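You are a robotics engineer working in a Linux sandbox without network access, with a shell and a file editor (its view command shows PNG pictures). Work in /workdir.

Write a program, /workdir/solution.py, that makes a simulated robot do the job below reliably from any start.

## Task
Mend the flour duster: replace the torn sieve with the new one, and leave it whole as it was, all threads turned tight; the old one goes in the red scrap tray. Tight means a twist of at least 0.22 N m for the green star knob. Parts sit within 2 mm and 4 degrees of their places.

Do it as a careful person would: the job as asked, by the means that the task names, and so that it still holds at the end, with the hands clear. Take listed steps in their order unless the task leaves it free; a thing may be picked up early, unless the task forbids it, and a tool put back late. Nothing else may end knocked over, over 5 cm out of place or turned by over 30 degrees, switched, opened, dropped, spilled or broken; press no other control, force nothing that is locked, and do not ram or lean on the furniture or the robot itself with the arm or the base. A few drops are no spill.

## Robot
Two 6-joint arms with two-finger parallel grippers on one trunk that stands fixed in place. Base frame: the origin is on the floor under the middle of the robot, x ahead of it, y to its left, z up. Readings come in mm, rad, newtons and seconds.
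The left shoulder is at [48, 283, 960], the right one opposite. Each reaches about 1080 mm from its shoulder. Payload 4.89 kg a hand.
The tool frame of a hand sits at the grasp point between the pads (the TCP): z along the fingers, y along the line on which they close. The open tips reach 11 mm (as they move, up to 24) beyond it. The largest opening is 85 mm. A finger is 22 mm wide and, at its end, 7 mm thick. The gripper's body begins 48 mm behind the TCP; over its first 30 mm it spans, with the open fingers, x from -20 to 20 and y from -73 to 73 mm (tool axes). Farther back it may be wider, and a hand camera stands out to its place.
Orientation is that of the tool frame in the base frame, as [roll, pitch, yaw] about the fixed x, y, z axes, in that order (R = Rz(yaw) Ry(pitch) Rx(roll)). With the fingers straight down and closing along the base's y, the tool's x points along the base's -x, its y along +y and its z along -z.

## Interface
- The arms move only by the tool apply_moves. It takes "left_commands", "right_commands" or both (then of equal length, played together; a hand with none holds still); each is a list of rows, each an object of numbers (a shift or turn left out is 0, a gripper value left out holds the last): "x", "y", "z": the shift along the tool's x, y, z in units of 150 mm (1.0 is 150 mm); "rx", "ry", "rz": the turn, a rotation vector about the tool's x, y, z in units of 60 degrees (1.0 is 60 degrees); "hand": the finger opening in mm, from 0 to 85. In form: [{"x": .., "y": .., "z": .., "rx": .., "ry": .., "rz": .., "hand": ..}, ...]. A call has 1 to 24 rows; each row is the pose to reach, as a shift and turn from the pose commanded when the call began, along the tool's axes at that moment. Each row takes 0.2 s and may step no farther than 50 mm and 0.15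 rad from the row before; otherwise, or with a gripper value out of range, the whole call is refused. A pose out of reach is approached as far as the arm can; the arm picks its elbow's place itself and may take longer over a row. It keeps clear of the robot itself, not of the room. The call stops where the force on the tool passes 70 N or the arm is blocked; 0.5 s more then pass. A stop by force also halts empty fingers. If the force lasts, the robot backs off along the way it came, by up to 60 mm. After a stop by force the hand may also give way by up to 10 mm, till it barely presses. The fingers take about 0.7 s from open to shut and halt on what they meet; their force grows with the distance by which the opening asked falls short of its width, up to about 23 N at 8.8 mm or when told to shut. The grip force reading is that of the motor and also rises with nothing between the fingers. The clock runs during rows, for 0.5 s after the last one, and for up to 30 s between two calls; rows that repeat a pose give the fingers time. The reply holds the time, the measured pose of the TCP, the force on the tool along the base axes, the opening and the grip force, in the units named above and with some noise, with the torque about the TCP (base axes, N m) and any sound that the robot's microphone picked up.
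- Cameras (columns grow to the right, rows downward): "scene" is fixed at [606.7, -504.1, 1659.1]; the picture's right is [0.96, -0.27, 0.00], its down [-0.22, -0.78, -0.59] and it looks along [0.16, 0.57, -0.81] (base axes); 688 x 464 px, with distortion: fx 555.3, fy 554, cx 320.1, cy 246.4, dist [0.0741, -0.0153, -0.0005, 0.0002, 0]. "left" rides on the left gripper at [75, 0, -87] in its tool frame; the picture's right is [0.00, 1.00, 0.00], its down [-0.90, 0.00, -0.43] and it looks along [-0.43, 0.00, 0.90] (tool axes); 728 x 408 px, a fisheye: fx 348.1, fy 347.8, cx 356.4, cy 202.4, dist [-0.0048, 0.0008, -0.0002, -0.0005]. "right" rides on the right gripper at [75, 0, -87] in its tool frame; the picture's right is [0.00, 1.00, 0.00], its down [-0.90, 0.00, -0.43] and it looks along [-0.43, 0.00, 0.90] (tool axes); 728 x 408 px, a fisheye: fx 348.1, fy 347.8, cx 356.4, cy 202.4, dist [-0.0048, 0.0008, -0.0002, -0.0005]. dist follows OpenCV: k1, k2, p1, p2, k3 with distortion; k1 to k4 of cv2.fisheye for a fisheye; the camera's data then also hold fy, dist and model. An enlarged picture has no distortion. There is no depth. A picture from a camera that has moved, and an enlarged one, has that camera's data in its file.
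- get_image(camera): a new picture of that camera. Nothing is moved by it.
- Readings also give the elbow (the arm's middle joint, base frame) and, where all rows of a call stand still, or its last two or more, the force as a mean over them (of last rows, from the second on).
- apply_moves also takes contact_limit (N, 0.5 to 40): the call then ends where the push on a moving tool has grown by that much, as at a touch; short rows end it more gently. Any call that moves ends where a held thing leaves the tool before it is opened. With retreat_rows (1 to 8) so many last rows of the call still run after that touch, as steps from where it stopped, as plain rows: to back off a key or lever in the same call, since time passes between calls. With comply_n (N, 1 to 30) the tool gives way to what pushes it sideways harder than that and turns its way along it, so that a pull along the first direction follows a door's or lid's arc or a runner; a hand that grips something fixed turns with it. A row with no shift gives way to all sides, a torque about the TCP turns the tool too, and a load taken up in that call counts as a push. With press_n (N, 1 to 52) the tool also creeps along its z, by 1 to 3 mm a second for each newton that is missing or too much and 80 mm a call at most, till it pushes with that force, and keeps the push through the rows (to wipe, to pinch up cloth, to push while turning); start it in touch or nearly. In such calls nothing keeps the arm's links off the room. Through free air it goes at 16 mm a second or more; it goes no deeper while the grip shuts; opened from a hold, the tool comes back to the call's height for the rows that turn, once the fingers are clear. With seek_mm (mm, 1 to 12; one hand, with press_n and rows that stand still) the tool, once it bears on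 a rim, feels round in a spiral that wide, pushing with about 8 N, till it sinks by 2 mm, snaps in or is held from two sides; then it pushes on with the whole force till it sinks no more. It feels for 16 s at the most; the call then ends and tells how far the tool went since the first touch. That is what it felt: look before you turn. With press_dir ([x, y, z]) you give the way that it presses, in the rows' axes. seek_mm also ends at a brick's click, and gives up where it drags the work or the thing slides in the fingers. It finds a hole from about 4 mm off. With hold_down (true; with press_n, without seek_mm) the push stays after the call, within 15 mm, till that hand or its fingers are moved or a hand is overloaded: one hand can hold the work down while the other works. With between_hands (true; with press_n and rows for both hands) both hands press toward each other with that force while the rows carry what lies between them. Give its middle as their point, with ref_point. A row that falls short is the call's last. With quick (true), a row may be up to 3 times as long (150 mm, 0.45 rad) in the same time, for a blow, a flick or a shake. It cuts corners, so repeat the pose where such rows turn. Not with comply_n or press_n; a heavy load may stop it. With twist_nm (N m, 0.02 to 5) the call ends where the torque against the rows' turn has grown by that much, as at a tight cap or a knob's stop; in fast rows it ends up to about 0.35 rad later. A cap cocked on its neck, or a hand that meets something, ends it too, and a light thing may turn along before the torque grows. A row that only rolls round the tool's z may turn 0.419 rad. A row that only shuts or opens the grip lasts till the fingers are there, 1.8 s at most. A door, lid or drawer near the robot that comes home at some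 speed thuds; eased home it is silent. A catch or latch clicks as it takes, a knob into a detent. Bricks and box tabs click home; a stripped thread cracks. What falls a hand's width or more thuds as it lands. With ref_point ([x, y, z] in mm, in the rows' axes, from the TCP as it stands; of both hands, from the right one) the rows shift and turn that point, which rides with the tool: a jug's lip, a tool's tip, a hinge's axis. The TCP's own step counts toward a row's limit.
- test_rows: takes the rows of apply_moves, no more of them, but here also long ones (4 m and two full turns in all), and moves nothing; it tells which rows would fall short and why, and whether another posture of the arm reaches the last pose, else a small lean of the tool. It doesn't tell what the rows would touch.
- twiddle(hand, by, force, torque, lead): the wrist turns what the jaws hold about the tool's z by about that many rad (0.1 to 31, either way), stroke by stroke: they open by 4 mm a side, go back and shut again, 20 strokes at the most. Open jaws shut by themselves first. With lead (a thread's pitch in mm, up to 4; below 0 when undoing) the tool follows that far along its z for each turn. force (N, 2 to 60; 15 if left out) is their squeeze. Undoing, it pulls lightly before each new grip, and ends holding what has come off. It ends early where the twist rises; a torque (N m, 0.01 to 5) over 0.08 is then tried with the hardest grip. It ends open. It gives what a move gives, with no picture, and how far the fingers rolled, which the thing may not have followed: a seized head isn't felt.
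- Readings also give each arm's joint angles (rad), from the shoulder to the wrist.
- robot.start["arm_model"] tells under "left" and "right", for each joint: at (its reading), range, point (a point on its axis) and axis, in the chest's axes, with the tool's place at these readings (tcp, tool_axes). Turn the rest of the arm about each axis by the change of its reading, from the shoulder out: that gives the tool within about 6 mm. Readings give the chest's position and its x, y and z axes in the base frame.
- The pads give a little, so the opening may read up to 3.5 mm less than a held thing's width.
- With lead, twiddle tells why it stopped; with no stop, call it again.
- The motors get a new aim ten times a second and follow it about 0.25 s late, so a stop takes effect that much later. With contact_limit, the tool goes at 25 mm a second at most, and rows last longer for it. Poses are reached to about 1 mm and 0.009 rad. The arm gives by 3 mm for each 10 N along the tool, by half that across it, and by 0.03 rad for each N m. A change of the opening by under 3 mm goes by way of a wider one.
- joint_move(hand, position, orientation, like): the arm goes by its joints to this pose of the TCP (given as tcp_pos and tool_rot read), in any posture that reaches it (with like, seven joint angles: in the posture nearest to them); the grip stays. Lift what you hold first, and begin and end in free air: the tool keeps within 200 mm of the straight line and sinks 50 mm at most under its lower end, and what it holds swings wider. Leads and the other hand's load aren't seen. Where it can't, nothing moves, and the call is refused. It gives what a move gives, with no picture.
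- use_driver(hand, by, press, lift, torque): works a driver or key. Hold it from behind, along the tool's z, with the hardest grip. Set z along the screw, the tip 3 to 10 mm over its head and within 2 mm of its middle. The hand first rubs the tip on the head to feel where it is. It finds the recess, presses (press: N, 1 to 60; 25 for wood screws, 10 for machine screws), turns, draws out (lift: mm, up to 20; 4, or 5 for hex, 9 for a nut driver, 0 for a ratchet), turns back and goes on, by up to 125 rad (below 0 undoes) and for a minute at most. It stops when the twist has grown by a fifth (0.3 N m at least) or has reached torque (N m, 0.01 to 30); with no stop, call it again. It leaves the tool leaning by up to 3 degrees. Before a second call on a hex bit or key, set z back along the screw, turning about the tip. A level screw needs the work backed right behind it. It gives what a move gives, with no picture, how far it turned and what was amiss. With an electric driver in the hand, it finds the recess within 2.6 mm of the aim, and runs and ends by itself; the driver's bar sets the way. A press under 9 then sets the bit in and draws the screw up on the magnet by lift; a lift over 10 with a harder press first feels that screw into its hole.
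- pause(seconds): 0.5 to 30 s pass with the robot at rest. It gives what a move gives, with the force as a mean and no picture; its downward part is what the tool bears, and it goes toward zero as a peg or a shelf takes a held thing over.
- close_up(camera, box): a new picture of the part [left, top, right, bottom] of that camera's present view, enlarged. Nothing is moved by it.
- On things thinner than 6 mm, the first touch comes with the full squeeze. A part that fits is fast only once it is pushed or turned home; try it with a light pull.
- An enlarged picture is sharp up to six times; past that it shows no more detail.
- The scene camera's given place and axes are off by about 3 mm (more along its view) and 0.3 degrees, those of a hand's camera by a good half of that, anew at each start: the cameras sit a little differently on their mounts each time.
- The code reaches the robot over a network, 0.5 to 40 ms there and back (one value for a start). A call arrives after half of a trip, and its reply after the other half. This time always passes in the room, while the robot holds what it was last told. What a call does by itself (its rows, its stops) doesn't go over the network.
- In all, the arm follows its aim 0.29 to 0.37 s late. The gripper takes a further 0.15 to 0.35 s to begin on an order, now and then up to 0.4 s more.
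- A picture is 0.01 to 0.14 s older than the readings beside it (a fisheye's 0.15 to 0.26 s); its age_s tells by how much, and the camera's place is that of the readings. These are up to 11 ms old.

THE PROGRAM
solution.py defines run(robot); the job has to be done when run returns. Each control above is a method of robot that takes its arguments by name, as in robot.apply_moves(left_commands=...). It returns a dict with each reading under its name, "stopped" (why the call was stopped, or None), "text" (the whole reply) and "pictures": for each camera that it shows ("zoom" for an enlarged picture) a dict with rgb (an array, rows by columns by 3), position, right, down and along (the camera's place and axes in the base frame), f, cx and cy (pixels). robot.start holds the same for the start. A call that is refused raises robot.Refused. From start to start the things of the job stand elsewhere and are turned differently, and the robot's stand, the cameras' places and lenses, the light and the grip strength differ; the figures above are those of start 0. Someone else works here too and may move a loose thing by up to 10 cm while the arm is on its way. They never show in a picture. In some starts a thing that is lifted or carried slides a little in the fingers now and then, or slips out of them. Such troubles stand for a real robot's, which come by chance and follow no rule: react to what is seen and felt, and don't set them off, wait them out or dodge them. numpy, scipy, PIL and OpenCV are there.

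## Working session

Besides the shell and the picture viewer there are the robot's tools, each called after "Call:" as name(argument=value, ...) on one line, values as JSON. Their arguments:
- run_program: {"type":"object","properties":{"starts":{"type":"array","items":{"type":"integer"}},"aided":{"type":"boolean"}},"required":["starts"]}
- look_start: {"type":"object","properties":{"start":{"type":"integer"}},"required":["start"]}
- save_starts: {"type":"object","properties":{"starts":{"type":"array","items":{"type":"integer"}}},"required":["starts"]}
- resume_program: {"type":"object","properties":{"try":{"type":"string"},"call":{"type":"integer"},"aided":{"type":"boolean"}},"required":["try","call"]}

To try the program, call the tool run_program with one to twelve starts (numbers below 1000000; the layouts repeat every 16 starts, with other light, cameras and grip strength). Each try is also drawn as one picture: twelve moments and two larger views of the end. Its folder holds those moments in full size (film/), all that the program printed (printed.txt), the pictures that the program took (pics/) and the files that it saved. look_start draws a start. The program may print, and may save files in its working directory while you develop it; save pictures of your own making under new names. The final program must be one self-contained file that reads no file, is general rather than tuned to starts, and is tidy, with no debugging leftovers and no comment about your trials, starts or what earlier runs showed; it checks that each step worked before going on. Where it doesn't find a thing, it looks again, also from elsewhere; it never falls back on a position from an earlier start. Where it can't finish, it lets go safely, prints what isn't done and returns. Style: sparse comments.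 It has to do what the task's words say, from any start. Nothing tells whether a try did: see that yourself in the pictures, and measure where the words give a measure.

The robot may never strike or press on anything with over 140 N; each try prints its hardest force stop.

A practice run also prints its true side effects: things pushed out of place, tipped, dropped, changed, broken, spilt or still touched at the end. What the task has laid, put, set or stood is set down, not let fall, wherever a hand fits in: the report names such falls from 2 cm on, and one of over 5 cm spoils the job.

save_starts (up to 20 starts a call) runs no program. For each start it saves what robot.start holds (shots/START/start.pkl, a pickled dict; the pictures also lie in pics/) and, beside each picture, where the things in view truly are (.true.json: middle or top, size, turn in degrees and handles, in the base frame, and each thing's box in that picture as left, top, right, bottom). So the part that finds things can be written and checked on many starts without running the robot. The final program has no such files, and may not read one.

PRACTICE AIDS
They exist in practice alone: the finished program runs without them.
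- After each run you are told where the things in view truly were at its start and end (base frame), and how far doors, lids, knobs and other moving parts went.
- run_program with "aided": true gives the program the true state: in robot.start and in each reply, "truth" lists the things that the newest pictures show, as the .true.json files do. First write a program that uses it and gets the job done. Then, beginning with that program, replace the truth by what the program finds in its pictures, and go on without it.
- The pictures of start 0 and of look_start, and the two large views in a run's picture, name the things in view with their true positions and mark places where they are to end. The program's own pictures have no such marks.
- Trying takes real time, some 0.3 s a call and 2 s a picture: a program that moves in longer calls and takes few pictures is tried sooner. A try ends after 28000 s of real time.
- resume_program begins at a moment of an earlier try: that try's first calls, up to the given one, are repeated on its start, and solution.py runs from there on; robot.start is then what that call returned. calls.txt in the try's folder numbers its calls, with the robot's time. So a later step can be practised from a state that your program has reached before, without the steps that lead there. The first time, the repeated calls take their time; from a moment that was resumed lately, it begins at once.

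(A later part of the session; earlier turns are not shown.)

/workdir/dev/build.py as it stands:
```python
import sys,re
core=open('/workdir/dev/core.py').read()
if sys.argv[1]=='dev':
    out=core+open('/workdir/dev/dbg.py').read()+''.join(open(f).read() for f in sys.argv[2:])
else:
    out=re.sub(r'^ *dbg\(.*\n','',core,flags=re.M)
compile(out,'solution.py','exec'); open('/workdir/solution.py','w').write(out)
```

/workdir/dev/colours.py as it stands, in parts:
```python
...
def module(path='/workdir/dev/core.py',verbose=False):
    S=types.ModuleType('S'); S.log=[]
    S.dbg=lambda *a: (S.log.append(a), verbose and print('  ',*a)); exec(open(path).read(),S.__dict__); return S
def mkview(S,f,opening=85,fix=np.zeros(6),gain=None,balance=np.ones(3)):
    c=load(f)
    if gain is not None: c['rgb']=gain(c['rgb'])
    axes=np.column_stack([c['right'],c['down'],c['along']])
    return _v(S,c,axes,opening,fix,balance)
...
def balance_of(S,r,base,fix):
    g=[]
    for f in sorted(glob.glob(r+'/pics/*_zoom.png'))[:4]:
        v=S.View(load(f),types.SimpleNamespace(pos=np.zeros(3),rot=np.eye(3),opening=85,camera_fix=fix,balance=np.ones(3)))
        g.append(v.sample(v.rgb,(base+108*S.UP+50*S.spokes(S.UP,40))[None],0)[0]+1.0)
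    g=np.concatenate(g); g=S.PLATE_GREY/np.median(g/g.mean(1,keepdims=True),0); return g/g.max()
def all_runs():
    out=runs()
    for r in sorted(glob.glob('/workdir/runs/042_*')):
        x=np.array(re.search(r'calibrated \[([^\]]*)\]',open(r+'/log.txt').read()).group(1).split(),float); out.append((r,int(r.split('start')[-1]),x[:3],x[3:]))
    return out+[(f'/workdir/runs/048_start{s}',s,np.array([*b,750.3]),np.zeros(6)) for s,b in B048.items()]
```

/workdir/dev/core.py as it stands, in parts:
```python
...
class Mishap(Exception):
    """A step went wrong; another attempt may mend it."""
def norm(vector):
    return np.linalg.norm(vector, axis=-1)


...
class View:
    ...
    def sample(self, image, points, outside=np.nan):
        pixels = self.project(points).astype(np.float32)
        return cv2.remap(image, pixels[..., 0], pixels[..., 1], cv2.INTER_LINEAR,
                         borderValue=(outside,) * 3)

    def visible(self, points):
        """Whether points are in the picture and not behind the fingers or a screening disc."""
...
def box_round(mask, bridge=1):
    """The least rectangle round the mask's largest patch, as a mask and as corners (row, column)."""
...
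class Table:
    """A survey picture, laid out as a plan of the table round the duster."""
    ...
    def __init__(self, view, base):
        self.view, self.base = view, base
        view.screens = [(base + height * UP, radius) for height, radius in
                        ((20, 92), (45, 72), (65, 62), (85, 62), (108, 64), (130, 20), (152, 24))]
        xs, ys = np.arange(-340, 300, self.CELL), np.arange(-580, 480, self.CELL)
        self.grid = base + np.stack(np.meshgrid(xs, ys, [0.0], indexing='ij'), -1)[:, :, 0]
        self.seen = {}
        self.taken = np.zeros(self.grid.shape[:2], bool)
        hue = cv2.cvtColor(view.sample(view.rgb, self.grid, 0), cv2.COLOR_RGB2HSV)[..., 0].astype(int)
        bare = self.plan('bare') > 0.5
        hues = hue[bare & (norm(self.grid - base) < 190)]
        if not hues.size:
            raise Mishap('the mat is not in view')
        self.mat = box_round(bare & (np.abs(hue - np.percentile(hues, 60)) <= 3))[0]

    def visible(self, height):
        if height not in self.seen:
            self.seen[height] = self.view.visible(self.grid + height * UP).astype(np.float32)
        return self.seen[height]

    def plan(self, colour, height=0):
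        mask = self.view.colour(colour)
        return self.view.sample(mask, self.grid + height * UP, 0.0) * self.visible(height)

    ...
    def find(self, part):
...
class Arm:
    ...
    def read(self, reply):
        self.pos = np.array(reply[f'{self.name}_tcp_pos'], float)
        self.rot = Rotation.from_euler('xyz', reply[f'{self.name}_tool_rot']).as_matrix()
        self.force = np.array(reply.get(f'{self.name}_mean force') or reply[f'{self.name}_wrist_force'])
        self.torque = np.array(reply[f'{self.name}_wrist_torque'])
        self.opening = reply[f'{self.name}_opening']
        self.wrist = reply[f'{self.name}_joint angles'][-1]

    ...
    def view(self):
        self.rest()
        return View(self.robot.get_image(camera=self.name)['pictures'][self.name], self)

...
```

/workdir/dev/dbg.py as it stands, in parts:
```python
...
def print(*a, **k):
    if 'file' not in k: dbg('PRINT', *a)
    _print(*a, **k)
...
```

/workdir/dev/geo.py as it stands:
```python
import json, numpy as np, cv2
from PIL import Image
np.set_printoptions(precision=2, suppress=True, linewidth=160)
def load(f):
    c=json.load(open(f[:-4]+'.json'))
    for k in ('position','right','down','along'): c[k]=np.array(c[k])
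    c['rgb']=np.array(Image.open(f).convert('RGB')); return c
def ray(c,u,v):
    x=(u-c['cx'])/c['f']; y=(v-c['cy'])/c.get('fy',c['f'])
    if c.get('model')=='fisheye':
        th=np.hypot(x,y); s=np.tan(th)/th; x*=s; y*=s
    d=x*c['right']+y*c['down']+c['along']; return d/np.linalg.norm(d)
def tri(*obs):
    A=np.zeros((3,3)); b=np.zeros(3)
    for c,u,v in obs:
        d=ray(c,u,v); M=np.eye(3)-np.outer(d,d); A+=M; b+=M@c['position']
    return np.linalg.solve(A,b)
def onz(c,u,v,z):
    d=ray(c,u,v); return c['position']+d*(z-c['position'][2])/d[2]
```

```bash
cd /workdir && sed -n 900,1230p solution.py
```

```text
        over = (POST_TOP + CLEARANCE) * UP
        aside = np.array([0, 150, 0])
        if foot[1] < self.base[1] and arm.reaches(self.base - aside + over + 50 * UP):
            aside = -aside
        self.base = self.sight_from(*arm.held.pose(over + aside, 0.0), under)[1]
        arm.move(*arm.held.pose(self.base + over, yaw))
        if self.gauge(arm) > 8 or arm.held.axis[2] > -np.cos(0.3):
            raise Mishap(f'the {part.name} has slid in the fingers')
        return yaw

    def choose(self, arms, points, limit):
        """The arm that reaches all its points with the least lean, and that lean."""
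        for tilt in np.arange(0, limit + 0.01, 0.05):
            for arm in arms:
                if all(arm.reaches(point, arm.leaning(point, tilt)[:, 2]) for point in points(arm)):
                    return arm, tilt
        raise Mishap('no arm reaches that far')

    def recover(self):
        """Sets down what is still held, opens the fingers and lifts the hand."""
        arm = self.active
        self.outlook += 1
        arm.rest()
        if arm.held or self.lost_at is None:
            self.lost_at = arm.pos
        for _ in range(2):
            if arm.holds():
                self.attempt(lambda: self.set_down(arm, self.parking(arm.held.part, [arm])))
        if arm.holds():
            arm.feel(self.base[2] + 10, step=5)
        arm.held = None
        arm.fingers(min(max(arm.opening + 16, 40), 85))
        self.clear(arm)

    # Fallen parts

    def views_round(self, point, swings, radius):
        """Close-ups of point with the hand turned by each of the swings, as far as the arm reaches."""
        arm, views = self.use(self.left), []
        rise = self.base[2] + POST_TOP + 70 - point[2]
        for swing in swings:
            rot = orient(heading(arm.outward(point)) + swing)
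            pos = point + rot @ [0.48 * rise - 33, 0, -rise]
            if abs(swing) < 1.2 or arm.reaches(pos - 30 * arm.outward(pos)):
                arm.hover(pos, heading(-rot[:, 0]), hand=85)
                views.append(arm.close_up(point, radius))
        return views

    def grip_fallen(self, part, middle, axis, top, lean):
        """Comes down from top with the hand leaning by lean and shuts on the part's hub or star."""
        arm = self.left
        rot = arm.aim[1] @ turn([0, -lean, 0])
        while not arm.reaches(top + 15 * arm.outward(top), rot[:, 2]):
            rot = turn(0.05 * np.cross(arm.outward(top), UP)) @ rot
            if rot[:, 2] @ arm.outward(top) > np.sin(MOST_LEAN):
                raise Mishap(f'the {part.name} lies out of reach')
        if part is KNOB:
            tips = middle - (11 if axis[2] > UPSIDE_DOWN else 4.5) * UP + rot @ [11 * (lean < 0), 0, 0]
        else:
            depth = part.rings[0][1] - HUB_MIDDLE - part.grip + FINGERTIPS
            tips = middle - (depth - 8 * norm(axis + rot[:, 2])) * axis
        pos = tips - FINGERTIPS * rot[:, 2]
        arm.servo(np.append(pos[:2], top[2]), rot, tolerance=1.0)
        if arm.feel(pos[2], step=5) and arm.pos[2] > pos[2] + 4:
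            raise Mishap(f'the fingers met something beside the {part.name}')
        arm.fingers(0)
        if abs(arm.opening - part.width) > 3.5:
            raise Mishap(f'the fingers missed the {part.name}')

    def turn_up(self, part, middle, axis, spot):
        """Lays a fallen part down at spot, turned toward upright as far as the hand can lean."""
        arm, slant = self.left, np.arccos(axis[2])
        yaw, lean = heading(axis), 0.0 if part is KNOB else -min(slant, MOST_LEAN)
        if axis[2] < UPSIDE_DOWN and norm((middle - spot)[:2]) < 40:
            # Gripped with the hand leaning inward and let go leaning outward, it tips over.
            yaw, lean = heading(arm.outward(middle)) + 2.5 * np.sign(middle[1] - self.base[1]), -0.75
        elif axis[2] < UPSIDE_DOWN or slant < (0.55 if part is KNOB else 0.2):
            yaw, lean = heading(self.base - middle), 0.0
        top = np.append(middle[:2], self.base[2] + POST_TOP + 55 + part.radius)
        arm.hover(top, yaw, hand=part.width + 19)
        above = arm.aim
        self.grip_fallen(part, middle, axis, top, lean)
        x, _, z = -arm.rot.T @ axis
        lean = np.clip(np.arctan2(x, z), 0, MOST_LEAN)
        up = arm.rot @ orient(0, lean).T @ UP
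        height = 14 if part is KNOB else part.rings[0][1] - HUB_MIDDLE
        arm.held = Held(part, arm, Fit(middle - height * up, up, 1.0))
        if arm.feel(top[2], limit=12, step=5):
            raise Mishap(f'the {part.name} is caught')
        arm.move(*above)
        rot = arm.leaning(spot, lean)
        arm.move(self.gate(arm, spot, top[2], rot), rot)
        self.set_down(arm, spot)
        self.clear(arm)

    def stand_knob(self):
        """Finds the knob wherever it has fallen and stands it up on the mat; returns its foot."""
        spot = self.survey().free_spot(KNOB, self.base + PARKING[KNOB], [self.left], 85)
        middle = self.spot_knob(self.base[1])
        for _ in range(7):
            swings = (-0.9, 0.9) if self.outlook % 2 else (0.6, -1.15)
            middle, axis = knob_pose(self.views_round(middle, swings, 75))
            if (axis[2] > 0.95 and middle[2] < self.base[2] + 30 and norm(middle - self.base) > 150
                    and self.left.reaches(middle + 80 * UP)):
                return middle - STAR * UP
            self.turn_up(KNOB, middle, axis, spot)
            middle = spot + STAR * UP
        raise Mishap('the knob does not stay upright')

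    def retrieve(self):
        """Lays the part last handled flat on the mat if it has come to lie askew."""
        part = self.handled
        if part in (None, KNOB):
            return True
        middle = self.survey().find(part)
        if middle is None or self.outlook % 3 == 1:
            middle = self.lost_at if self.outlook % 2 else self.base
        middle = np.append(middle[:2], self.base[2] + 70)
        for radius in (140, 60):
            views = self.views_round(middle, (-2.3, -1.15, 0, 1.15, 2.3), radius)
            middle, axis, support = hub_pose(views, part, middle, radius, self.base)
        if support > 0.72:
            self.turn_up(part, middle, axis, self.parking(part))
        return True

    # The knob's thread

    def regrip_knob(self, wrist):
        """Opens, rolls the wrist to about this angle by whole lobes and shuts on the knob again."""
        arm, lobe = self.left, 2 * np.pi / 7
        grip = self.base + (KNOB.seat + KNOB.grip + 4) * UP
        if arm.opening < 52:
            arm.fingers(56)
        arm.roll(lobe * np.round((arm.wrist - wrist) / lobe), grip[2])
        arm.servo(grip, orient(heading(-arm.aim[1][:, 0])), tolerance=1.0)
        arm.fingers(0)
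        if abs(arm.opening - KNOB.width) > 3:
            raise Mishap('the fingers missed the knob')

    def reach_knob(self):
        """Brings the open fingers round the knob; returns False if it is not on the post."""
        arm = self.left
        view, _ = self.inspect(KNOB)
        star = self.base + (KNOB.seat + 30) * UP + 14 * spokes(UP, 24)
        if view.sample(view.colour('green'), star[None], 0.0).mean() < 0.5:
            return False
        arm.servo(self.base + (KNOB.seat + KNOB.grip + 30) * UP, tolerance=1.0)
        if arm.feel(self.base[2] + KNOB.seat + KNOB.grip + 4, step=5):
            raise Mishap('the fingers met something above the knob')
        return True

    def unscrew(self):
        arm = self.left
        self.survey()
        spot = self.parking(KNOB)
        if not self.reach_knob():
            return self.stand_knob() is not None
        for _ in range(14):
            self.regrip_knob(-STROKE / 2)
            stop = arm.roll(-STROKE, arm.aim[0][2] + FEED)
            if stop:
                raise Mishap(f'the knob does not turn: {stop}')
            height = arm.pos[2]
            pos, rot = arm.aim
            arm.play([(pos + 3.5 * UP, rot)] * 4)
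            loose = arm.pos[2] - height > 1.8 and arm.force[2] > -1.5
            if loose and not arm.feel(height + 16, limit=4, step=2):
                arm.roll(arm.wrist)
                foot = self.base + (KNOB.seat + 8 + arm.pos[2] - height) * UP
                arm.held = Held(KNOB, arm, Fit(foot, UP, 1.0))
                self.set_down(arm, spot)
                return True
        raise Mishap('the knob does not come off its thread')

    def screw_on(self):
        arm = self.left
        foot = None if self.outlook else self.survey().find(KNOB)
        if foot is None and not self.reach_knob():
            foot = self.stand_knob()
        if foot is not None:
            if self.bring_over(KNOB, foot, COVER) is None:
                return False
            self.slide_on(arm, 0.0, KNOB.seat + 8)
            arm.roll(arm.wrist + STROKE / 2, press_n=4)  # backward, to find the thread's start
            arm.held = None
        for stroke in range(14):
            self.regrip_knob(STROKE / 2)
            feed = dict(height=arm.aim[0][2] - FEED) if stroke % 4 else dict(press_n=4)
            stop = arm.roll(STROKE, twist_nm=SNUG, **feed)
            if stop and 'torque' not in stop:
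                raise Mishap(f'the knob does not turn: {stop}')
            if stop:
                break
        else:
            raise Mishap('the knob does not take on its thread')
        arm.fingers(56)
        if not self.inspect(KNOB)[1]:
            self.unscrew()
            raise Mishap('the knob has jammed above its seat')
        return True

    def tighten(self):
        arm = self.left
        if not self.reach_knob():
            raise Mishap('the knob is not on the post')
        self.regrip_knob(0.3)
        arm.roll(-0.5, step=0.1)  # back to where it runs free, so that the twist counts from zero
        stop = arm.roll(1.2, step=0.05, twist_nm=TIGHT)
        if 'torque' not in (stop or ''):
            raise Mishap('the knob does not draw tight')
        arm.roll(0.07)  # the hand falls back a little at a stop
        arm.fingers(56)
        return self.inspect(KNOB)[1]

    # The other parts

    def take_off(self, part):
        lying = self.survey().find(part)
        view, seated = self.inspect(part)
        if not seated:
            if lying is None:
                raise Mishap(f'the {part.name} is not to be seen')
            return True
        spot = self.parking(part)
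        seat = self.base + part.seat * UP
        if part is ROTOR and self.rotor_angle is None:
            self.rotor_angle = view.rotor_angle(seat)
        self.left.fingers(part.width + 20)
        self.grasp(self.left, part, seat, 0.0, 0.0)
        self.set_down(self.left, spot)
        return True

    def scrap(self):
        """Takes the torn sieve to the tray, by way of the mat if one arm does not reach both."""
        floor, along = self.survey().tray()
        foot = self.table.find(TORN)
        sides = np.array([along, np.cross(UP, along)])
        if foot is not None and (np.abs(sides @ (foot - floor)) < TRAY_PLAY).all():
            return True
        on_post = not self.scrapped and self.inspect(TORN)[1]
        if on_post:
            foot = self.base + TORN.seat * UP
        elif foot is None:
            raise Mishap('the torn sieve is not to be seen')
        source = foot + (POST_TOP + CLEARANCE - TORN.seat + TORN.grip if on_post else 95) * UP

        def goal(arm):
            return floor + along * np.clip((arm.shoulder - floor) @ along, -18, 18)

        arms = [self.left, self.right]
        try:
            arm, tilt = self.choose(arms, lambda arm: [source, goal(arm) + 85 * UP], 0.45)
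            spot = goal(arm)
        except Mishap:
            finisher, _ = self.choose(arms, lambda arm: [goal(arm) + 85 * UP], 0.45)
            arm, tilt = self.choose(arms, lambda _: [source], 0.45)
            spot = self.parking(TORN, [arm, finisher])
        if on_post:
            yaw = heading(foot - arm.shoulder) if tilt else 0.0
            pos, rot = self.grip_pose(TORN, foot, yaw, tilt)
            self.use(arm).move(pos + 100 * UP, rot, hand=TORN.width + 20)
            if self.sight_duster(arm.close_up(self.base + 105 * UP, 78), TORN) is None:
                raise Mishap('the duster is not where it was')
            self.grasp(arm, TORN, foot, yaw, tilt)
        else:
            self.pick_up(arm, TORN, foot, tilt)
        self.set_down(arm, spot)
        self.scrapped = True
        return False

    def put_on(self, part, under):
        arm = self.left
        foot = self.survey().find(part)
        if foot is not None:
            yaw = self.bring_over(part, foot, under)
            if yaw is None:
                return False
            self.slide_on(arm, yaw, part.seat)
            self.release(arm)
        if not self.inspect(part)[1]:
            raise Mishap(f'the {part.name} is not on its seat')
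        return True

    # Keeping at it

    def attempt(self, action, *arguments):
        """What the action returns, or None after a mishap."""
        try:
            return action(*arguments)
        except (Mishap, self.refused) as mishap:
            print(f'Trouble: {mishap}')
            return None

    def persist(self, step, *arguments):
        """Repeats a step till it reports that its goal is reached."""
        self.outlook, self.handled, self.lost_at = 0, None, None
        for _ in range(ATTEMPTS):
            if self.outlook > 1 and not self.attempt(self.retrieve):
                self.attempt(self.recover)
            outcome = self.attempt(step, *arguments)
            if outcome:
                return True
            if outcome is None:
                self.attempt(self.recover)
            else:
                self.outlook, self.handled = 0, None
        return False


def run(robot):
    job = Job(robot)
    steps = [('find the duster', job.find_duster),
             ('unscrew the knob', job.unscrew),
             ('take the cover off', job.take_off, COVER),
             ('take the rotor out', job.take_off, ROTOR),
             ('put the torn sieve in the tray', job.scrap),
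             ('put the new sieve in', job.put_on, NEW, None),
             ('put the rotor back', job.put_on, ROTOR, NEW),
             ('put the cover back', job.put_on, COVER, ROTOR),
             ('screw the knob on', job.screw_on),
             ('tighten the knob', job.tighten),
             ('check that the torn sieve lies in the tray', job.scrap)]
    while steps and job.persist(*steps[0][1:]):
        steps.pop(0)
    job.attempt(job.withdraw, job.active)
    print('Not done: ' + '; '.join(step[0] for step in steps) if steps else 'The duster is mended.')
```

```bash
cd /workdir && cat dev/colours.py && ls -la /tmp/mat*.pkl && ls runs | tail -8 && ls dev
```

```text
import sys,types,glob,re,pickle,os,numpy as np,cv2
sys.path.insert(0,'/workdir/dev')
from geo import load
def module(path='/workdir/dev/core.py',verbose=False):
    S=types.ModuleType('S'); S.log=[]
    S.dbg=lambda *a: (S.log.append(a), verbose and print('  ',*a)); exec(open(path).read(),S.__dict__); return S
def mkview(S,f,opening=85,fix=np.zeros(6),gain=None,balance=np.ones(3)):
    c=load(f)
    if gain is not None: c['rgb']=gain(c['rgb'])
    axes=np.column_stack([c['right'],c['down'],c['along']])
    return _v(S,c,axes,opening,fix,balance)
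CAM=np.column_stack([[0,1,0],[-.9,0,-.43],[-.43,0,.9]]); CAM=CAM/np.linalg.norm(CAM,axis=0)
def _v(S,c,axes,opening,fix,balance):
    R=axes@CAM.T; p=c['position']-R@[75,0,-87]
    return S.View(c,types.SimpleNamespace(pos=p,rot=R,opening=opening,camera_fix=fix,balance=balance))
B033={68:(744,120),69:(845,247),70:(791,262),71:(731,153),72:(737,217),73:(831,305),74:(834,99),75:(772,273),76:(901,312),77:(847,113),78:(779,234),79:(732,124)}
def runs():
    out=[]
    for r in sorted(glob.glob('/workdir/runs/0*')):
        k=int(os.path.basename(r)[:3]); s=int(r.split('start')[-1])
        if k in(18,19,20,24,28,32):
            m=re.search(r'calibrated \[([^\]]*)\]',open(r+'/log.txt').read())
            if m: x=np.array(m.group(1).split(),float); out.append((r,s,x[:3],x[3:]))
        elif k==33: out.append((r,s,np.array([*B033[s],750.3]),np.zeros(6)))
    return out
B048={80:(780,129),81:(821,105),82:(776,152),83:(843,118),84:(744,120),85:(845,247),86:(791,262),87:(731,153),88:(737,217),89:(831,305),90:(834,99),91:(772,273)}
def balance_of(S,r,base,fix):
    g=[]
    for f in sorted(glob.glob(r+'/pics/*_zoom.png'))[:4]:
        v=S.View(load(f),types.SimpleNamespace(pos=np.zeros(3),rot=np.eye(3),opening=85,camera_fix=fix,balance=np.ones(3)))
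        g.append(v.sample(v.rgb,(base+108*S.UP+50*S.spokes(S.UP,40))[None],0)[0]+1.0)
    g=np.concatenate(g); g=S.PLATE_GREY/np.median(g/g.mean(1,keepdims=True),0); return g/g.max()
def all_runs():
    out=runs()
    for r in sorted(glob.glob('/workdir/runs/042_*')):
        x=np.array(re.search(r'calibrated \[([^\]]*)\]',open(r+'/log.txt').read()).group(1).split(),float); out.append((r,int(r.split('start')[-1]),x[:3],x[3:]))
    return out+[(f'/workdir/runs/048_start{s}',s,np.array([*b,750.3]),np.zeros(6)) for s,b in B048.items()]
-rw-r--r-- 1 agent agent 107582219 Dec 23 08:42 /tmp/mat0.pkl
-rw-r--r-- 1 agent agent  99731027 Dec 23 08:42 /tmp/mat1.pkl
048_start84
048_start85
048_start86
048_start87
048_start88
048_start89
048_start90
048_start91
build.py
colours.py
core.py
core_v1.py
core_v2.py
core_v3.py
core_v4.py
core_v5.py
core_v6.py
core_v7.py
dbg.py
e1.py
e2.py
e3.py
e4.py
e5.py
e6.py
e7.py
e8.py
e9.py
findeval.py
findrep.py
geo.py
hub.py
inject.py
lib0.py
mont.py
recs.py
resume.py
scan.py
slides.py
stats.py
vis0.py
```

```bash
cd /workdir && cat > /tmp/mateval.py <<'E'
import pickle,sys,numpy as np,cv2
sys.path.insert(0,'/workdir/dev')
from colours import module
S=module()
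D=pickle.load(open('/tmp/mat0.pkl','rb'))+pickle.load(open('/tmp/mat1.pkl','rb'))
print(len(D),D[0].keys(),D[0]['rgb'].shape,D[0]['rgb'].dtype)
def area(m): return m.sum()*16
old=np.array([area(d['mat']) for d in D])
print('old',np.percentile(old,[0,.5,1,5,50,95,99,99.5,100]).round(-2), 'bad',((old<190000)|(old>250000)).sum())
for thr in (0.57,0.59,0.61,0.63,0.65,0.67):
    a=[]
    for d in D:
        rgb=d['rgb'].astype(float)
        try: m=S.box_round((d['bare']>0)&(rgb[...,2]<thr*rgb[...,1]))[0]
        except S.Mishap: m=np.zeros(1)
        a.append(area(m))
    a=np.array(a)
    print(thr,np.percentile(a,[0,.5,1,5,50,95,99,99.5,100]).round(-2),'bad',((a<190000)|(a>250000)).sum())
E
python /tmp/mateval.py
```

```text
977 dict_keys(['f', 'rgb', 'bare', 'mat', 'area']) (160, 265, 3) uint8
old [137800. 220300. 220400. 223700. 227500. 229900. 232600. 234000. 252200.] bad 4
0.57 [ 80000.  87200.  98400. 134800. 223800. 226500. 229800. 229900. 229900.] bad 78
0.59 [ 87200. 112200. 117800. 221700. 225800. 228500. 229900. 231200. 232600.] bad 18
0.61 [115500. 116600. 220400. 223000. 225800. 229900. 231200. 232600. 234000.] bad 6
0.63 [116800. 118200. 220400. 225800. 228500. 231200. 234000. 234000. 235300.] bad 6
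0.65 [118200. 224400. 224400. 227100. 229800. 239400. 251000. 252300. 254600.] bad 14
0.67 [227100. 227100. 228500. 229800. 242200. 283400. 348700. 355800. 359600.] bad 350
```

```bash
cd /workdir && cat > /tmp/mateval2.py <<'E'
import pickle,sys,numpy as np,cv2
sys.path.insert(0,'/workdir/dev')
from colours import module
S=module()
D=pickle.load(open('/tmp/mat0.pkl','rb'))+pickle.load(open('/tmp/mat1.pkl','rb'))
def area(m): return m.sum()*16
tiles=[]
for d in D:
    rgb=d['rgb'].astype(float)
    y=(d['bare']>0)&(rgb[...,2]<0.61*rgb[...,1])
    m=S.box_round(y)[0]
    a,b=area(d['mat']),area(m)
    if not(215000<a<240000) or not(215000<b<240000):
        print(d['f'],a,b)
        im=d['rgb'].copy()
        for mask,col in((d['mat'],(255,0,0)),(m,(0,0,255))):
            cs=cv2.findContours(mask.astype(np.uint8),cv2.RETR_EXTERNAL,cv2.CHAIN_APPROX_NONE)[0]
            cv2.drawContours(im,cs,-1,col,1)
        tiles.append(im)
while len(tiles)%4: tiles.append(0*tiles[0])
M=np.vstack([np.hstack(tiles[i:i+4]) for i in range(0,len(tiles),4)])
cv2.imwrite('/workdir/pics/mat_compare_b.png',cv2.resize(M[...,::-1],None,fx=1.4,fy=1.4))
E
python /tmp/mateval2.py
```

```text
028_start44/pics/142_left.png 228832 115456
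028_start44/pics/172_left.png 229184 115456
028_start44/pics/202_left.png 227808 115456
028_start44/pics/210_left.png 228496 115456
028_start44/pics/252_left.png 227824 115456
028_start44/pics/291_left.png 228160 116768
048_start88/pics/177_left.png 190240 223040
028_start49/pics/109_left.png 250992 225760
028_start49/pics/305_left.png 248768 227088
042_start1060/pics/214_left.png 137760 225760
042_start1153/pics/197_left.png 252224 228480
048_start87/pics/165_left.png 188064 228496
```

View /workdir/pics/mat_compare_b.png

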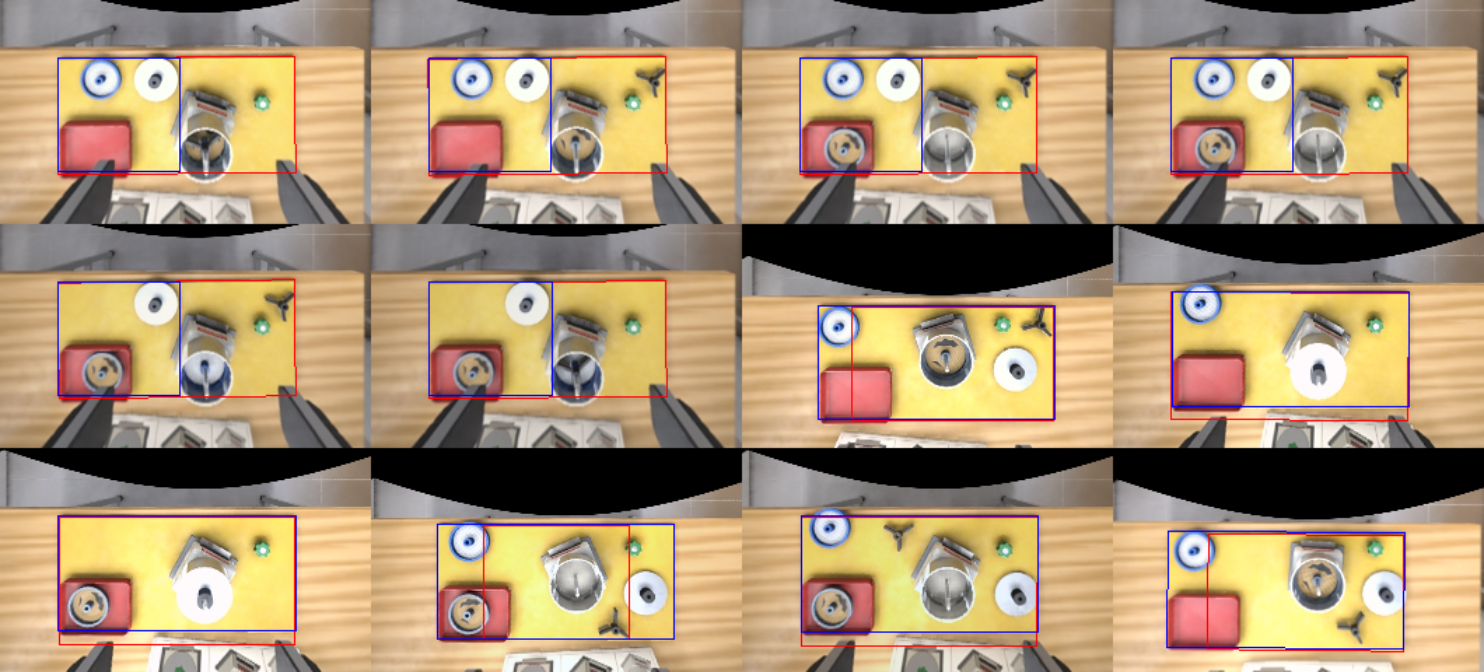

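```bash
cd /workdir && cat > /tmp/mateval3.py <<'E'
import pickle,sys,numpy as np,cv2
sys.path.insert(0,'/workdir/dev')
from colours import module
S=module()
D=pickle.load(open('/tmp/mat0.pkl','rb'))+pickle.load(open('/tmp/mat1.pkl','rb'))
def area(m): return m.sum()*16
for thr in (0.59,0.60,0.61,0.62,0.63):
  for bridge in (7,15,31):
    a=[]
    for d in D:
        rgb=d['rgb'].astype(float)
        a.append(area(S.box_round((d['bare']>0)&(rgb[...,2]<thr*rgb[...,1]),bridge)[0]))
    a=np.array(a)
    print(thr,bridge,np.percentile(a,[0,.5,1,5,50,95,99,99.5,100]).round(-2),'bad',((a<215000)|(a>240000)).sum())
E
python /tmp/mateval3.py
```

```text
0.59 7 [112800. 119300. 220100. 221700. 225800. 228500. 229900. 231200. 232600.] bad 7
0.59 15 [112800. 119300. 220400. 221700. 225800. 228500. 230500. 231200. 232600.] bad 6
0.59 31 [217700. 220400. 220400. 221700. 225800. 228500. 230500. 231200. 232600.] bad 0
0.6 7 [114100. 119400. 220400. 223000. 225800. 228500. 231200. 231200. 233300.] bad 6
0.6 15 [114100. 119400. 220400. 223000. 225800. 228500. 231200. 231200. 233300.] bad 6
0.6 31 [220300. 220400. 220400. 223000. 225800. 228500. 231200. 231200. 233300.] bad 0
0.61 7 [115500. 116600. 220400. 223000. 225800. 229900. 231200. 232600. 234000.] bad 6
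0.61 15 [115500. 220400. 220400. 223000. 225800. 229900. 231200. 232700. 234000.] bad 2
0.61 31 [220400. 220400. 221400. 223000. 225800. 229900. 231200. 232700. 234000.] bad 0
0.62 7 [115500. 220400. 220400. 224400. 227100. 230500. 234000. 234000. 235300.] bad 3
0.62 15 [220400. 220400. 221900. 224400. 227100. 230500. 234000. 234000. 235300.] bad 0
0.62 31 [220400. 220400. 221900. 224400. 227100. 230500. 234000. 234000. 269300.] bad 1
0.63 7 [116800. 220400. 221700. 225800. 228500. 231200. 234000. 234000. 239400.] bad 1
0.63 15 [220400. 220400. 222700. 225800. 228500. 231200. 234000. 234000. 239400.] bad 0
0.63 31 [220400. 220400. 222700. 225800. 228500. 231200. 234000. 234000. 272500.] bad 1
```

```bash
cd /workdir && nproc && cat > /tmp/mateval4.py <<'E'
import pickle,sys,numpy as np,cv2,os,collections
sys.path.insert(0,'/workdir/dev')
from colours import *
from multiprocessing import Pool
cv2.setNumThreads(1)
S=module()
if not os.path.exists('/tmp/matfiles.pkl'):
    D=pickle.load(open('/tmp/mat0.pkl','rb'))+pickle.load(open('/tmp/mat1.pkl','rb'))
    pickle.dump([d['f'] for d in D],open('/tmp/matfiles.pkl','wb')); del D
files=pickle.load(open('/tmp/matfiles.pkl','rb'))
by=collections.defaultdict(list)
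for f in files: by[f.split('/')[0]].append('/workdir/runs/'+f)
variants=[('fix',t,b) for t in (0.60,0.61,0.62) for b in (31,61)]+[('rel',t,b) for t in (1.10,1.13,1.16,1.19) for b in (31,61)]
def work(a):
    r,s,base,fix=a; out=[]
    if os.path.basename(r) not in by: return out
    bal=balance_of(S,r,base,fix)
    for f in by[os.path.basename(r)]:
        v=mkview(S,f,fix=fix,balance=bal); T=S.Table(v,base)
        rgb=v.sample(v.rgb,T.grid,0).astype(float); bare=T.plan('bare')>0.5
        ratio=rgb[...,2]/np.maximum(rgb[...,1],1)
        level=np.percentile(ratio[bare&(S.norm(T.grid-base)<190)],40)
        row=[T.mat.sum()*4]
        for kind,t,b in variants:
            row.append(S.box_round(bare&(ratio<(t if kind=='fix' else t*level)),b)[0].sum()*4)
        out.append((f,level,row))
    return out
with Pool(2) as p: R=sum(p.map(work,all_runs(),1),[])
pickle.dump(R,open('/tmp/mateval4.pkl','wb'))
A=np.array([r[2] for r in R]); print(len(R),'level',np.percentile([r[1] for r in R],[0,1,50,99,100]))
for name,a in zip(['old']+variants,A.T):
    print(name,np.percentile(a,[0,.5,1,5,50,95,99,99.5,100]).round(-2),'bad',((a<212000)|(a>240000)).sum())
E
time python /tmp/mateval4.py
```

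```text
2
977 level [0.48 0.49 0.52 0.57 0.58]
old [137800. 220400. 220400. 223400. 227100. 230200. 232600. 234000. 252600.] bad 6
('fix', 0.6, 31) [220400. 221100. 221700. 223700. 225800. 228200. 230500. 231200. 233200.] bad 0
('fix', 0.6, 61) [220400. 221100. 221700. 223700. 225800. 228200. 230500. 231200. 233200.] bad 0
('fix', 0.61, 31) [221100. 222400. 222400. 224400. 226800. 229200. 231900. 232500. 233600.] bad 0
('fix', 0.61, 61) [221100. 222400. 222400. 224400. 226500. 229200. 231900. 232500. 233600.] bad 0
('fix', 0.62, 31) [221100. 222400. 222900. 225100. 227800. 230200. 232600. 233200. 245500.] bad 1
('fix', 0.62, 61) [221100. 222400. 222900. 225100. 227800. 230200. 232600. 233200. 245500.] bad 1
('rel', 1.1, 31) [219100. 219100. 219100. 221800. 223800. 226800. 228500. 228500. 229300.] bad 0
('rel', 1.1, 61) [219100. 219100. 219100. 221800. 223800. 226800. 228500. 228500. 229300.] bad 0
('rel', 1.13, 31) [219100. 219600. 220400. 222400. 225100. 227800. 229200. 229500. 229800.] bad 0
('rel', 1.13, 61) [219100. 219600. 220400. 222400. 225100. 227800. 229200. 229500. 229800.] bad 0
('rel', 1.16, 31) [220400. 220400. 221400. 223700. 226400. 229500. 230500. 231200. 246200.] bad 2
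('rel', 1.16, 61) [220400. 220400. 221400. 223700. 226400. 229500. 230500. 231200. 246200.] bad 2
('rel', 1.19, 31) [221100. 221100. 222400. 225100. 227800. 230500. 248600. 254600. 376900.] bad 16
('rel', 1.19, 61) [221100. 221100. 222400. 225100. 227800. 230500. 372800. 374800. 377300.] bad 17
real	2m19.582s
user	4m28.438s
sys	0m1.150s
```

```bash
cd /workdir && python - <<'E'
p='dev/core.py'; s=open(p).read()
old=s[s.index("        hue = cv2.cvtColor(view.sample(view.rgb, self.grid, 0), cv2.COLOR_RGB2HSV)[..., 0].astype(int)"):s.index("    def visible(self, height):")]
print(old)
new='''        _, green, blue = np.moveaxis(view.sample(view.rgb, self.grid, 0), -1, 0)
        pallor, bare = blue / np.maximum(green, 1), self.plan('bare') > 0.5
        near = pallor[bare & (norm(self.grid - base) < 190)]
        if not near.size:
            raise Mishap('the mat is not in view')
        self.mat = box_round(bare & (pallor < 1.12 * np.percentile(near, 40)), 37)[0]

'''
open(p,'w').write(s.replace(old,new))
E
cat > /tmp/mateval5.py <<'E'
import pickle,sys,numpy as np,cv2,os,collections
sys.path.insert(0,'/workdir/dev')
from colours import *
from multiprocessing import Pool
cv2.setNumThreads(1)
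N=module(); O=module('/workdir/dev/core_v7.py')
files=pickle.load(open('/tmp/matfiles.pkl','rb'))
by=collections.defaultdict(list)
for f in files: by[f.split('/')[0]].append('/workdir/runs/'+f)
def work(a):
    r,s,base,fix=a; out=[]
    if os.path.basename(r) not in by: return out
    bal=balance_of(N,r,base,fix)
    for i,f in enumerate(by[os.path.basename(r)]):
        res=[]
        for S in (O,N):
            T=S.Table(mkview(S,f,fix=fix,balance=bal),base)
            found=[T.find(p) for p in (S.KNOB,S.COVER,S.ROTOR,S.TORN,S.NEW)] if i%3==0 else []
            res.append((T.mat.sum()*4,found))
        out.append((f,res))
    return out
with Pool(2) as p: R=sum(p.map(work,all_runs(),1),[])
a=np.array([r[1][1][0] for r in R]); print(len(R),np.percentile(a,[0,1,50,99,100]))
n=0
for f,(o,w) in R:
    for name,x,y in zip('knob cover rotor torn new'.split(),o[1],w[1]):
        n+=1
        if (x is None)!=(y is None) or (x is not None and np.linalg.norm(x-y)>4): print(f[14:],name,x,y)
print('compared',n)
E
time python /tmp/mateval5.py; grep -l Traceback runs/04*/printed.txt runs/033*/printed.txt | head
```

```text
        hue = cv2.cvtColor(view.sample(view.rgb, self.grid, 0), cv2.COLOR_RGB2HSV)[..., 0].astype(int)
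        bare = self.plan('bare') > 0.5
        hues = hue[bare & (norm(self.grid - base) < 190)]
        if not hues.size:
            raise Mishap('the mat is not in view')
        self.mat = box_round(bare & (np.abs(hue - np.percentile(hues, 60)) <= 3))[0]
Still running in the background as job /tmp/bash_jobs.1000/ff679101f00e (pid 12728).
```

```bash
cat /tmp/bash_jobs.1000/ff679101f00e/stdout /tmp/bash_jobs.1000/ff679101f00e/stderr
```

```text
        hue = cv2.cvtColor(view.sample(view.rgb, self.grid, 0), cv2.COLOR_RGB2HSV)[..., 0].astype(int)
        bare = self.plan('bare') > 0.5
        hues = hue[bare & (norm(self.grid - base) < 190)]
        if not hues.size:
            raise Mishap('the mat is not in view')
        self.mat = box_round(bare & (np.abs(hue - np.percentile(hues, 60)) <= 3))[0]


977 [219072.   219976.32 224732.   228500.   229824.  ]
048_start87/pics/165_left.png new [ 683.54 -194.1   740.3 ] [ 681.  -187.   750.3]
048_start88/pics/177_left.png new [689.61 -87.2  740.3 ] [687.  -81.  750.3]
compared 1875

real	14m12.980s
user	27m24.338s
sys	0m10.727s
```

```bash
cd /workdir && cp dev/core.py dev/core_v8.py && python dev/build.py final && md5sum solution.py && grep -c "dbg\|truth" solution.py; python -m pyflakes solution.py 2>/dev/null; awk 'length>112' solution.py | wc -l
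```

```text
cf3702446627dceb20e2b3da71e1d069  solution.py
0
0
```

Call:
run_program(starts=[92,93,94,95,96,97,98,99,100,101,102,103], aided=false)

```text
start 92: the program ran to its end; ended at 557 s after 364 calls; force stops 0; side effects: none; picture: runs/049_start92/film.png
truly, at the start (base frame, mm): flour duster middle [896.0, 314.0, 821.0], turned -110.0 degrees; new sieve middle [783.0, 24.0, 759.0], turned -168.0 degrees; duster cover middle [901.0, 312.0, 863.0], turned -110.0 degrees; green star knob middle [901.0, 312.0, 889.0], turned -110.0 degrees; red scrap tray top [973.0, 16.0, 753.0], turned -90.0 degrees
truly, at the end (base frame, mm): flour duster middle [896.0, 314.0, 821.0], turned -110.0 degrees; duster cover middle [902.0, 311.0, 863.0], turned -109.0 degrees; green star knob middle [901.0, 312.0, 889.0], turned 24.0 degrees; torn sieve middle [974.0, 30.0, 763.0], turned -125.0 degrees; red scrap tray top [973.0, 16.0, 753.0], turned -90.0 degrees
The duster is mended.

start 93: the program ran to its end; ended at 563 s after 354 calls; force stops 0; side effects: none; picture: runs/049_start93/film.png
truly, at the start (base frame, mm): flour duster middle [843.0, 115.0, 821.0], turned -119.0 degrees; new sieve middle [762.0, -145.0, 759.0], turned -160.0 degrees; duster cover middle [847.0, 113.0, 863.0], turned -119.0 degrees; green star knob middle [847.0, 113.0, 889.0], turned -119.0 degrees; red scrap tray top [923.0, -105.0, 753.0], turned -91.0 degrees
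truly, at the end (base frame, mm): flour duster middle [842.0, 116.0, 821.0], turned -118.0 degrees; duster cover middle [846.0, 113.0, 863.0], turned -118.0 degrees; green star knob middle [847.0, 113.0, 889.0], turned -4.0 degrees; torn sieve middle [923.0, -126.0, 763.0], turned -134.0 degrees; red scrap tray top [923.0, -105.0, 753.0], turned -91.0 degrees
Trouble: the cover has slipped out of the fingers
The duster is mended.

start 94: the program ran to its end; ended at 533 s after 368 calls; force stops 0; side effects: none; picture: runs/049_start94/film.png
truly, at the start (base frame, mm): flour duster middle [774.0, 232.0, 821.0], turned -71.0 degrees; new sieve middle [683.0, 62.0, 759.0], turned -95.0 degrees; duster cover middle [779.0, 234.0, 863.0], turned -71.0 degrees; green star knob middle [779.0, 234.0, 889.0], turned -71.0 degrees; red scrap tray top [875.0, -25.0, 753.0], turned -90.0 degrees
truly, at the end (base frame, mm): flour duster middle [774.0, 232.0, 821.0], turned -71.0 degrees; duster cover middle [780.0, 233.0, 863.0], turned -75.0 degrees; green star knob middle [779.0, 233.0, 889.0], turned 50.0 degrees; torn sieve middle [879.0, -8.0, 763.0], turned -84.0 degrees; red scrap tray top [875.0, -25.0, 753.0], turned -90.0 degrees
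The duster is mended.

start 95: the program ran to its end; ended at 620 s after 423 calls; force stops 0; side effects: none; picture: runs/049_start95/film.png
truly, at the start (base frame, mm): flour duster middle [727.0, 122.0, 821.0], turned -78.0 degrees; new sieve middle [675.0, -54.0, 759.0], turned -22.0 degrees; duster cover middle [732.0, 124.0, 863.0], turned -78.0 degrees; green star knob middle [732.0, 124.0, 889.0], turned -78.0 degrees; red scrap tray top [868.0, -119.0, 753.0], turned -90.0 degrees
truly, at the end (base frame, mm): flour duster middle [727.0, 122.0, 821.0], turned -78.0 degrees; duster cover middle [733.0, 124.0, 863.0], turned -74.0 degrees; green star knob middle [733.0, 123.0, 889.0], turned 42.0 degrees; torn sieve middle [873.0, -139.0, 763.0], turned -77.0 degrees; red scrap tray top [868.0, -120.0, 753.0], turned -90.0 degrees
Trouble: the fingers met something above the new sieve
Trouble: the cover has slipped out of the fingers
The duster is mended.

start 96: the program ran to its end; ended at 556 s after 367 calls; force stops 0; side effects: none; picture: runs/049_start96/film.png
truly, at the start (base frame, mm): flour duster middle [776.0, 133.0, 821.0], turned -129.0 degrees; new sieve middle [701.0, -68.0, 759.0], turned -72.0 degrees; duster cover middle [780.0, 129.0, 863.0], turned -129.0 degrees; green star knob middle [780.0, 129.0, 889.0], turned -129.0 degrees; red scrap tray top [873.0, -173.0, 753.0], turned -90.0 degrees
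truly, at the end (base frame, mm): flour duster middle [776.0, 133.0, 821.0], turned -129.0 degrees; duster cover middle [781.0, 130.0, 863.0], turned -130.0 degrees; green star knob middle [780.0, 130.0, 889.0], turned -8.0 degrees; torn sieve middle [876.0, -191.0, 763.0], turned -150.0 degrees; red scrap tray top [873.0, -173.0, 753.0], turned -90.0 degrees
The duster is mended.

start 97: the program ran to its end; ended at 548 s after 355 calls; force stops 0; side effects: none; picture: runs/049_start97/film.png
truly, at the start (base frame, mm): flour duster middle [817.0, 107.0, 821.0], turned -119.0 degrees; new sieve middle [705.0, -219.0, 759.0], turned 111.0 degrees; duster cover middle [821.0, 105.0, 863.0], turned -119.0 degrees; green star knob middle [821.0, 105.0, 889.0], turned -119.0 degrees; red scrap tray top [920.0, -190.0, 753.0], turned -90.0 degrees
truly, at the end (base frame, mm): flour duster middle [817.0, 108.0, 821.0], turned -119.0 degrees; duster cover middle [822.0, 106.0, 863.0], turned -118.0 degrees; green star knob middle [821.0, 105.0, 889.0], turned 4.0 degrees; torn sieve middle [922.0, -209.0, 763.0], turned -140.0 degrees; red scrap tray top [920.0, -190.0, 753.0], turned -90.0 degrees
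The duster is mended.

start 98: the program ran to its end; ended at 548 s after 353 calls; force stops 0; side effects: none; picture: runs/049_start98/film.png
truly, at the start (base frame, mm): flour duster middle [772.0, 149.0, 821.0], turned -59.0 degrees; new sieve middle [672.0, -56.0, 759.0], turned -120.0 degrees; duster cover middle [776.0, 152.0, 863.0], turned -59.0 degrees; green star knob middle [776.0, 152.0, 889.0], turned -59.0 degrees; red scrap tray top [878.0, -131.0, 753.0], turned -90.0 degrees
truly, at the end (base frame, mm): flour duster middle [772.0, 149.0, 821.0], turned -59.0 degrees; duster cover middle [778.0, 151.0, 863.0], turned -59.0 degrees; green star knob middle [777.0, 151.0, 889.0], turned 62.0 degrees; torn sieve middle [881.0, -151.0, 763.0], turned -80.0 degrees; red scrap tray top [878.0, -131.0, 753.0], turned -90.0 degrees
The duster is mended.

start 99: the program ran to its end; ended at 619 s after 416 calls; force stops 0; side effects: none; picture: runs/049_start99/film.png
truly, at the start (base frame, mm): flour duster middle [839.0, 115.0, 821.0], turned -47.0 degrees; new sieve middle [769.0, -178.0, 759.0], turned -77.0 degrees; duster cover middle [843.0, 118.0, 863.0], turned -47.0 degrees; green star knob middle [843.0, 118.0, 889.0], turned -47.0 degrees; red scrap tray top [925.0, -125.0, 753.0], turned -90.0 degrees
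truly, at the end (base frame, mm): flour duster middle [839.0, 115.0, 821.0], turned -47.0 degrees; duster cover middle [844.0, 119.0, 863.0], turned -46.0 degrees; green star knob middle [843.0, 118.0, 889.0], turned 68.0 degrees; torn sieve middle [927.0, -140.0, 763.0], turned -61.0 degrees; red scrap tray top [925.0, -125.0, 753.0], turned -90.0 degrees
Trouble: the torn sieve has slipped out of the fingers
The duster is mended.

start 100: the program ran to its end; ended at 544 s after 356 calls; force stops 0; side effects: none; picture: runs/049_start100/film.png
truly, at the start (base frame, mm): flour duster middle [739.0, 117.0, 821.0], turned -66.0 degrees; new sieve middle [669.0, -175.0, 759.0], turned 158.0 degrees; duster cover middle [744.0, 120.0, 863.0], turned -66.0 degrees; green star knob middle [744.0, 120.0, 889.0], turned -66.0 degrees; red scrap tray top [866.0, -155.0, 753.0], turned -90.0 degrees
truly, at the end (base frame, mm): flour duster middle [739.0, 118.0, 821.0], turned -66.0 degrees; duster cover middle [745.0, 120.0, 863.0], turned -67.0 degrees; green star knob middle [744.0, 120.0, 889.0], turned 52.0 degrees; torn sieve middle [869.0, -172.0, 763.0], turned -66.0 degrees; red scrap tray top [866.0, -155.0, 753.0], turned -90.0 degrees
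The duster is mended.

start 101: the program ran to its end; ended at 557 s after 389 calls; force stops 0; side effects: none; picture: runs/049_start101/film.png
truly, at the start (base frame, mm): flour duster middle [841.0, 251.0, 821.0], turned -137.0 degrees; new sieve middle [766.0, 22.0, 759.0], turned -110.0 degrees; duster cover middle [845.0, 247.0, 863.0], turned -137.0 degrees; green star knob middle [845.0, 247.0, 889.0], turned -137.0 degrees; red scrap tray top [920.0, -56.0, 753.0], turned -91.0 degrees
truly, at the end (base frame, mm): flour duster middle [841.0, 251.0, 821.0], turned -137.0 degrees; duster cover middle [844.0, 247.0, 863.0], turned -134.0 degrees; green star knob middle [845.0, 247.0, 889.0], turned -9.0 degrees; torn sieve middle [921.0, -42.0, 763.0], turned -153.0 degrees; red scrap tray top [920.0, -56.0, 753.0], turned -91.0 degrees
Trouble: the cover has slipped out of the fingers
The duster is mended.

start 102: the program ran to its end; ended at 574 s after 399 calls; force stops 0; side effects: none; picture: runs/049_start102/film.png
truly, at the start (base frame, mm): flour duster middle [785.0, 261.0, 821.0], turned -81.0 degrees; new sieve middle [696.0, 72.0, 759.0], turned 103.0 degrees; duster cover middle [791.0, 262.0, 863.0], turned -81.0 degrees; green star knob middle [791.0, 262.0, 889.0], turned -81.0 degrees; red scrap tray top [868.0, 64.0, 753.0], turned -91.0 degrees
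truly, at the end (base frame, mm): flour duster middle [785.0, 261.0, 821.0], turned -81.0 degrees; duster cover middle [790.0, 263.0, 863.0], turned -75.0 degrees; green star knob middle [791.0, 262.0, 889.0], turned 2.0 degrees; torn sieve middle [870.0, 83.0, 763.0], turned -80.0 degrees; red scrap tray top [868.0, 64.0, 753.0], turned -91.0 degrees
The duster is mended.

start 103: the program ran to its end; ended at 581 s after 385 calls; force stops 0; side effects: none; picture: runs/049_start103/film.png
truly, at the start (base frame, mm): flour duster middle [726.0, 154.0, 821.0], turned -94.0 degrees; new sieve middle [684.0, -187.0, 759.0], turned 0.0 degrees; duster cover middle [731.0, 153.0, 863.0], turned -94.0 degrees; green star knob middle [731.0, 153.0, 889.0], turned -94.0 degrees; red scrap tray top [877.0, -154.0, 753.0], turned -90.0 degrees
truly, at the end (base frame, mm): flour duster middle [726.0, 154.0, 821.0], turned -94.0 degrees; duster cover middle [731.0, 154.0, 863.0], turned -94.0 degrees; green star knob middle [731.0, 153.0, 889.0], turned 10.0 degrees; torn sieve middle [882.0, -172.0, 763.0], turned -118.0 degrees; red scrap tray top [877.0, -154.0, 753.0], turned -90.0 degrees
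The duster is mended.
```

```bash
cd /workdir && md5sum solution.py && ls runs/049_start92 runs/049_start92/film && tail -15 runs/049_start92/calls.txt | cut -c1-220 && cat dev/mont.py
```

```text
cf3702446627dceb20e2b3da71e1d069  solution.py
runs/049_start92:
calls.txt
film
film.png
pics
printed.txt
solution.py

runs/049_start92/film:
00_0s.png
01_24s.png
02_48s.png
03_86s.png
04_112s.png
05_140s.png
06_175s.png
07_217s.png
08_270s.png
09_371s.png
10_457s.png
11_557s.png
350 536.0 s apply_moves
351 536.9 s apply_moves
352 539.0 s apply_moves
353 540.7 s apply_moves
354 545.2 s apply_moves
355 546.1 s apply_moves
356 547.4 s apply_moves
357 548.3 s apply_moves
358 549.6 s apply_moves
359 550.6 s pause
360 550.7 s close_up
361 552.8 s apply_moves
362 553.9 s pause
363 553.9 s get_image
364 557.2 s apply_moves
import sys
from PIL import Image
out=sys.argv[1]; cols=int(sys.argv[2]); w=int(sys.argv[3]); fs=sys.argv[4:]
ims=[Image.open(f).convert('RGB') for f in fs]
ims=[i.resize((w,int(i.height*w/i.width))) for i in ims]
rows=[ims[i:i+cols] for i in range(0,len(ims),cols)]
H=sum(max(i.height for i in r) for r in rows)
M=Image.new('RGB',(w*cols,H)); y=0
for r in rows:
    for j,i in enumerate(r): M.paste(i,(j*w,y))
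    y+=max(i.height for i in r)
M.save(out)
```

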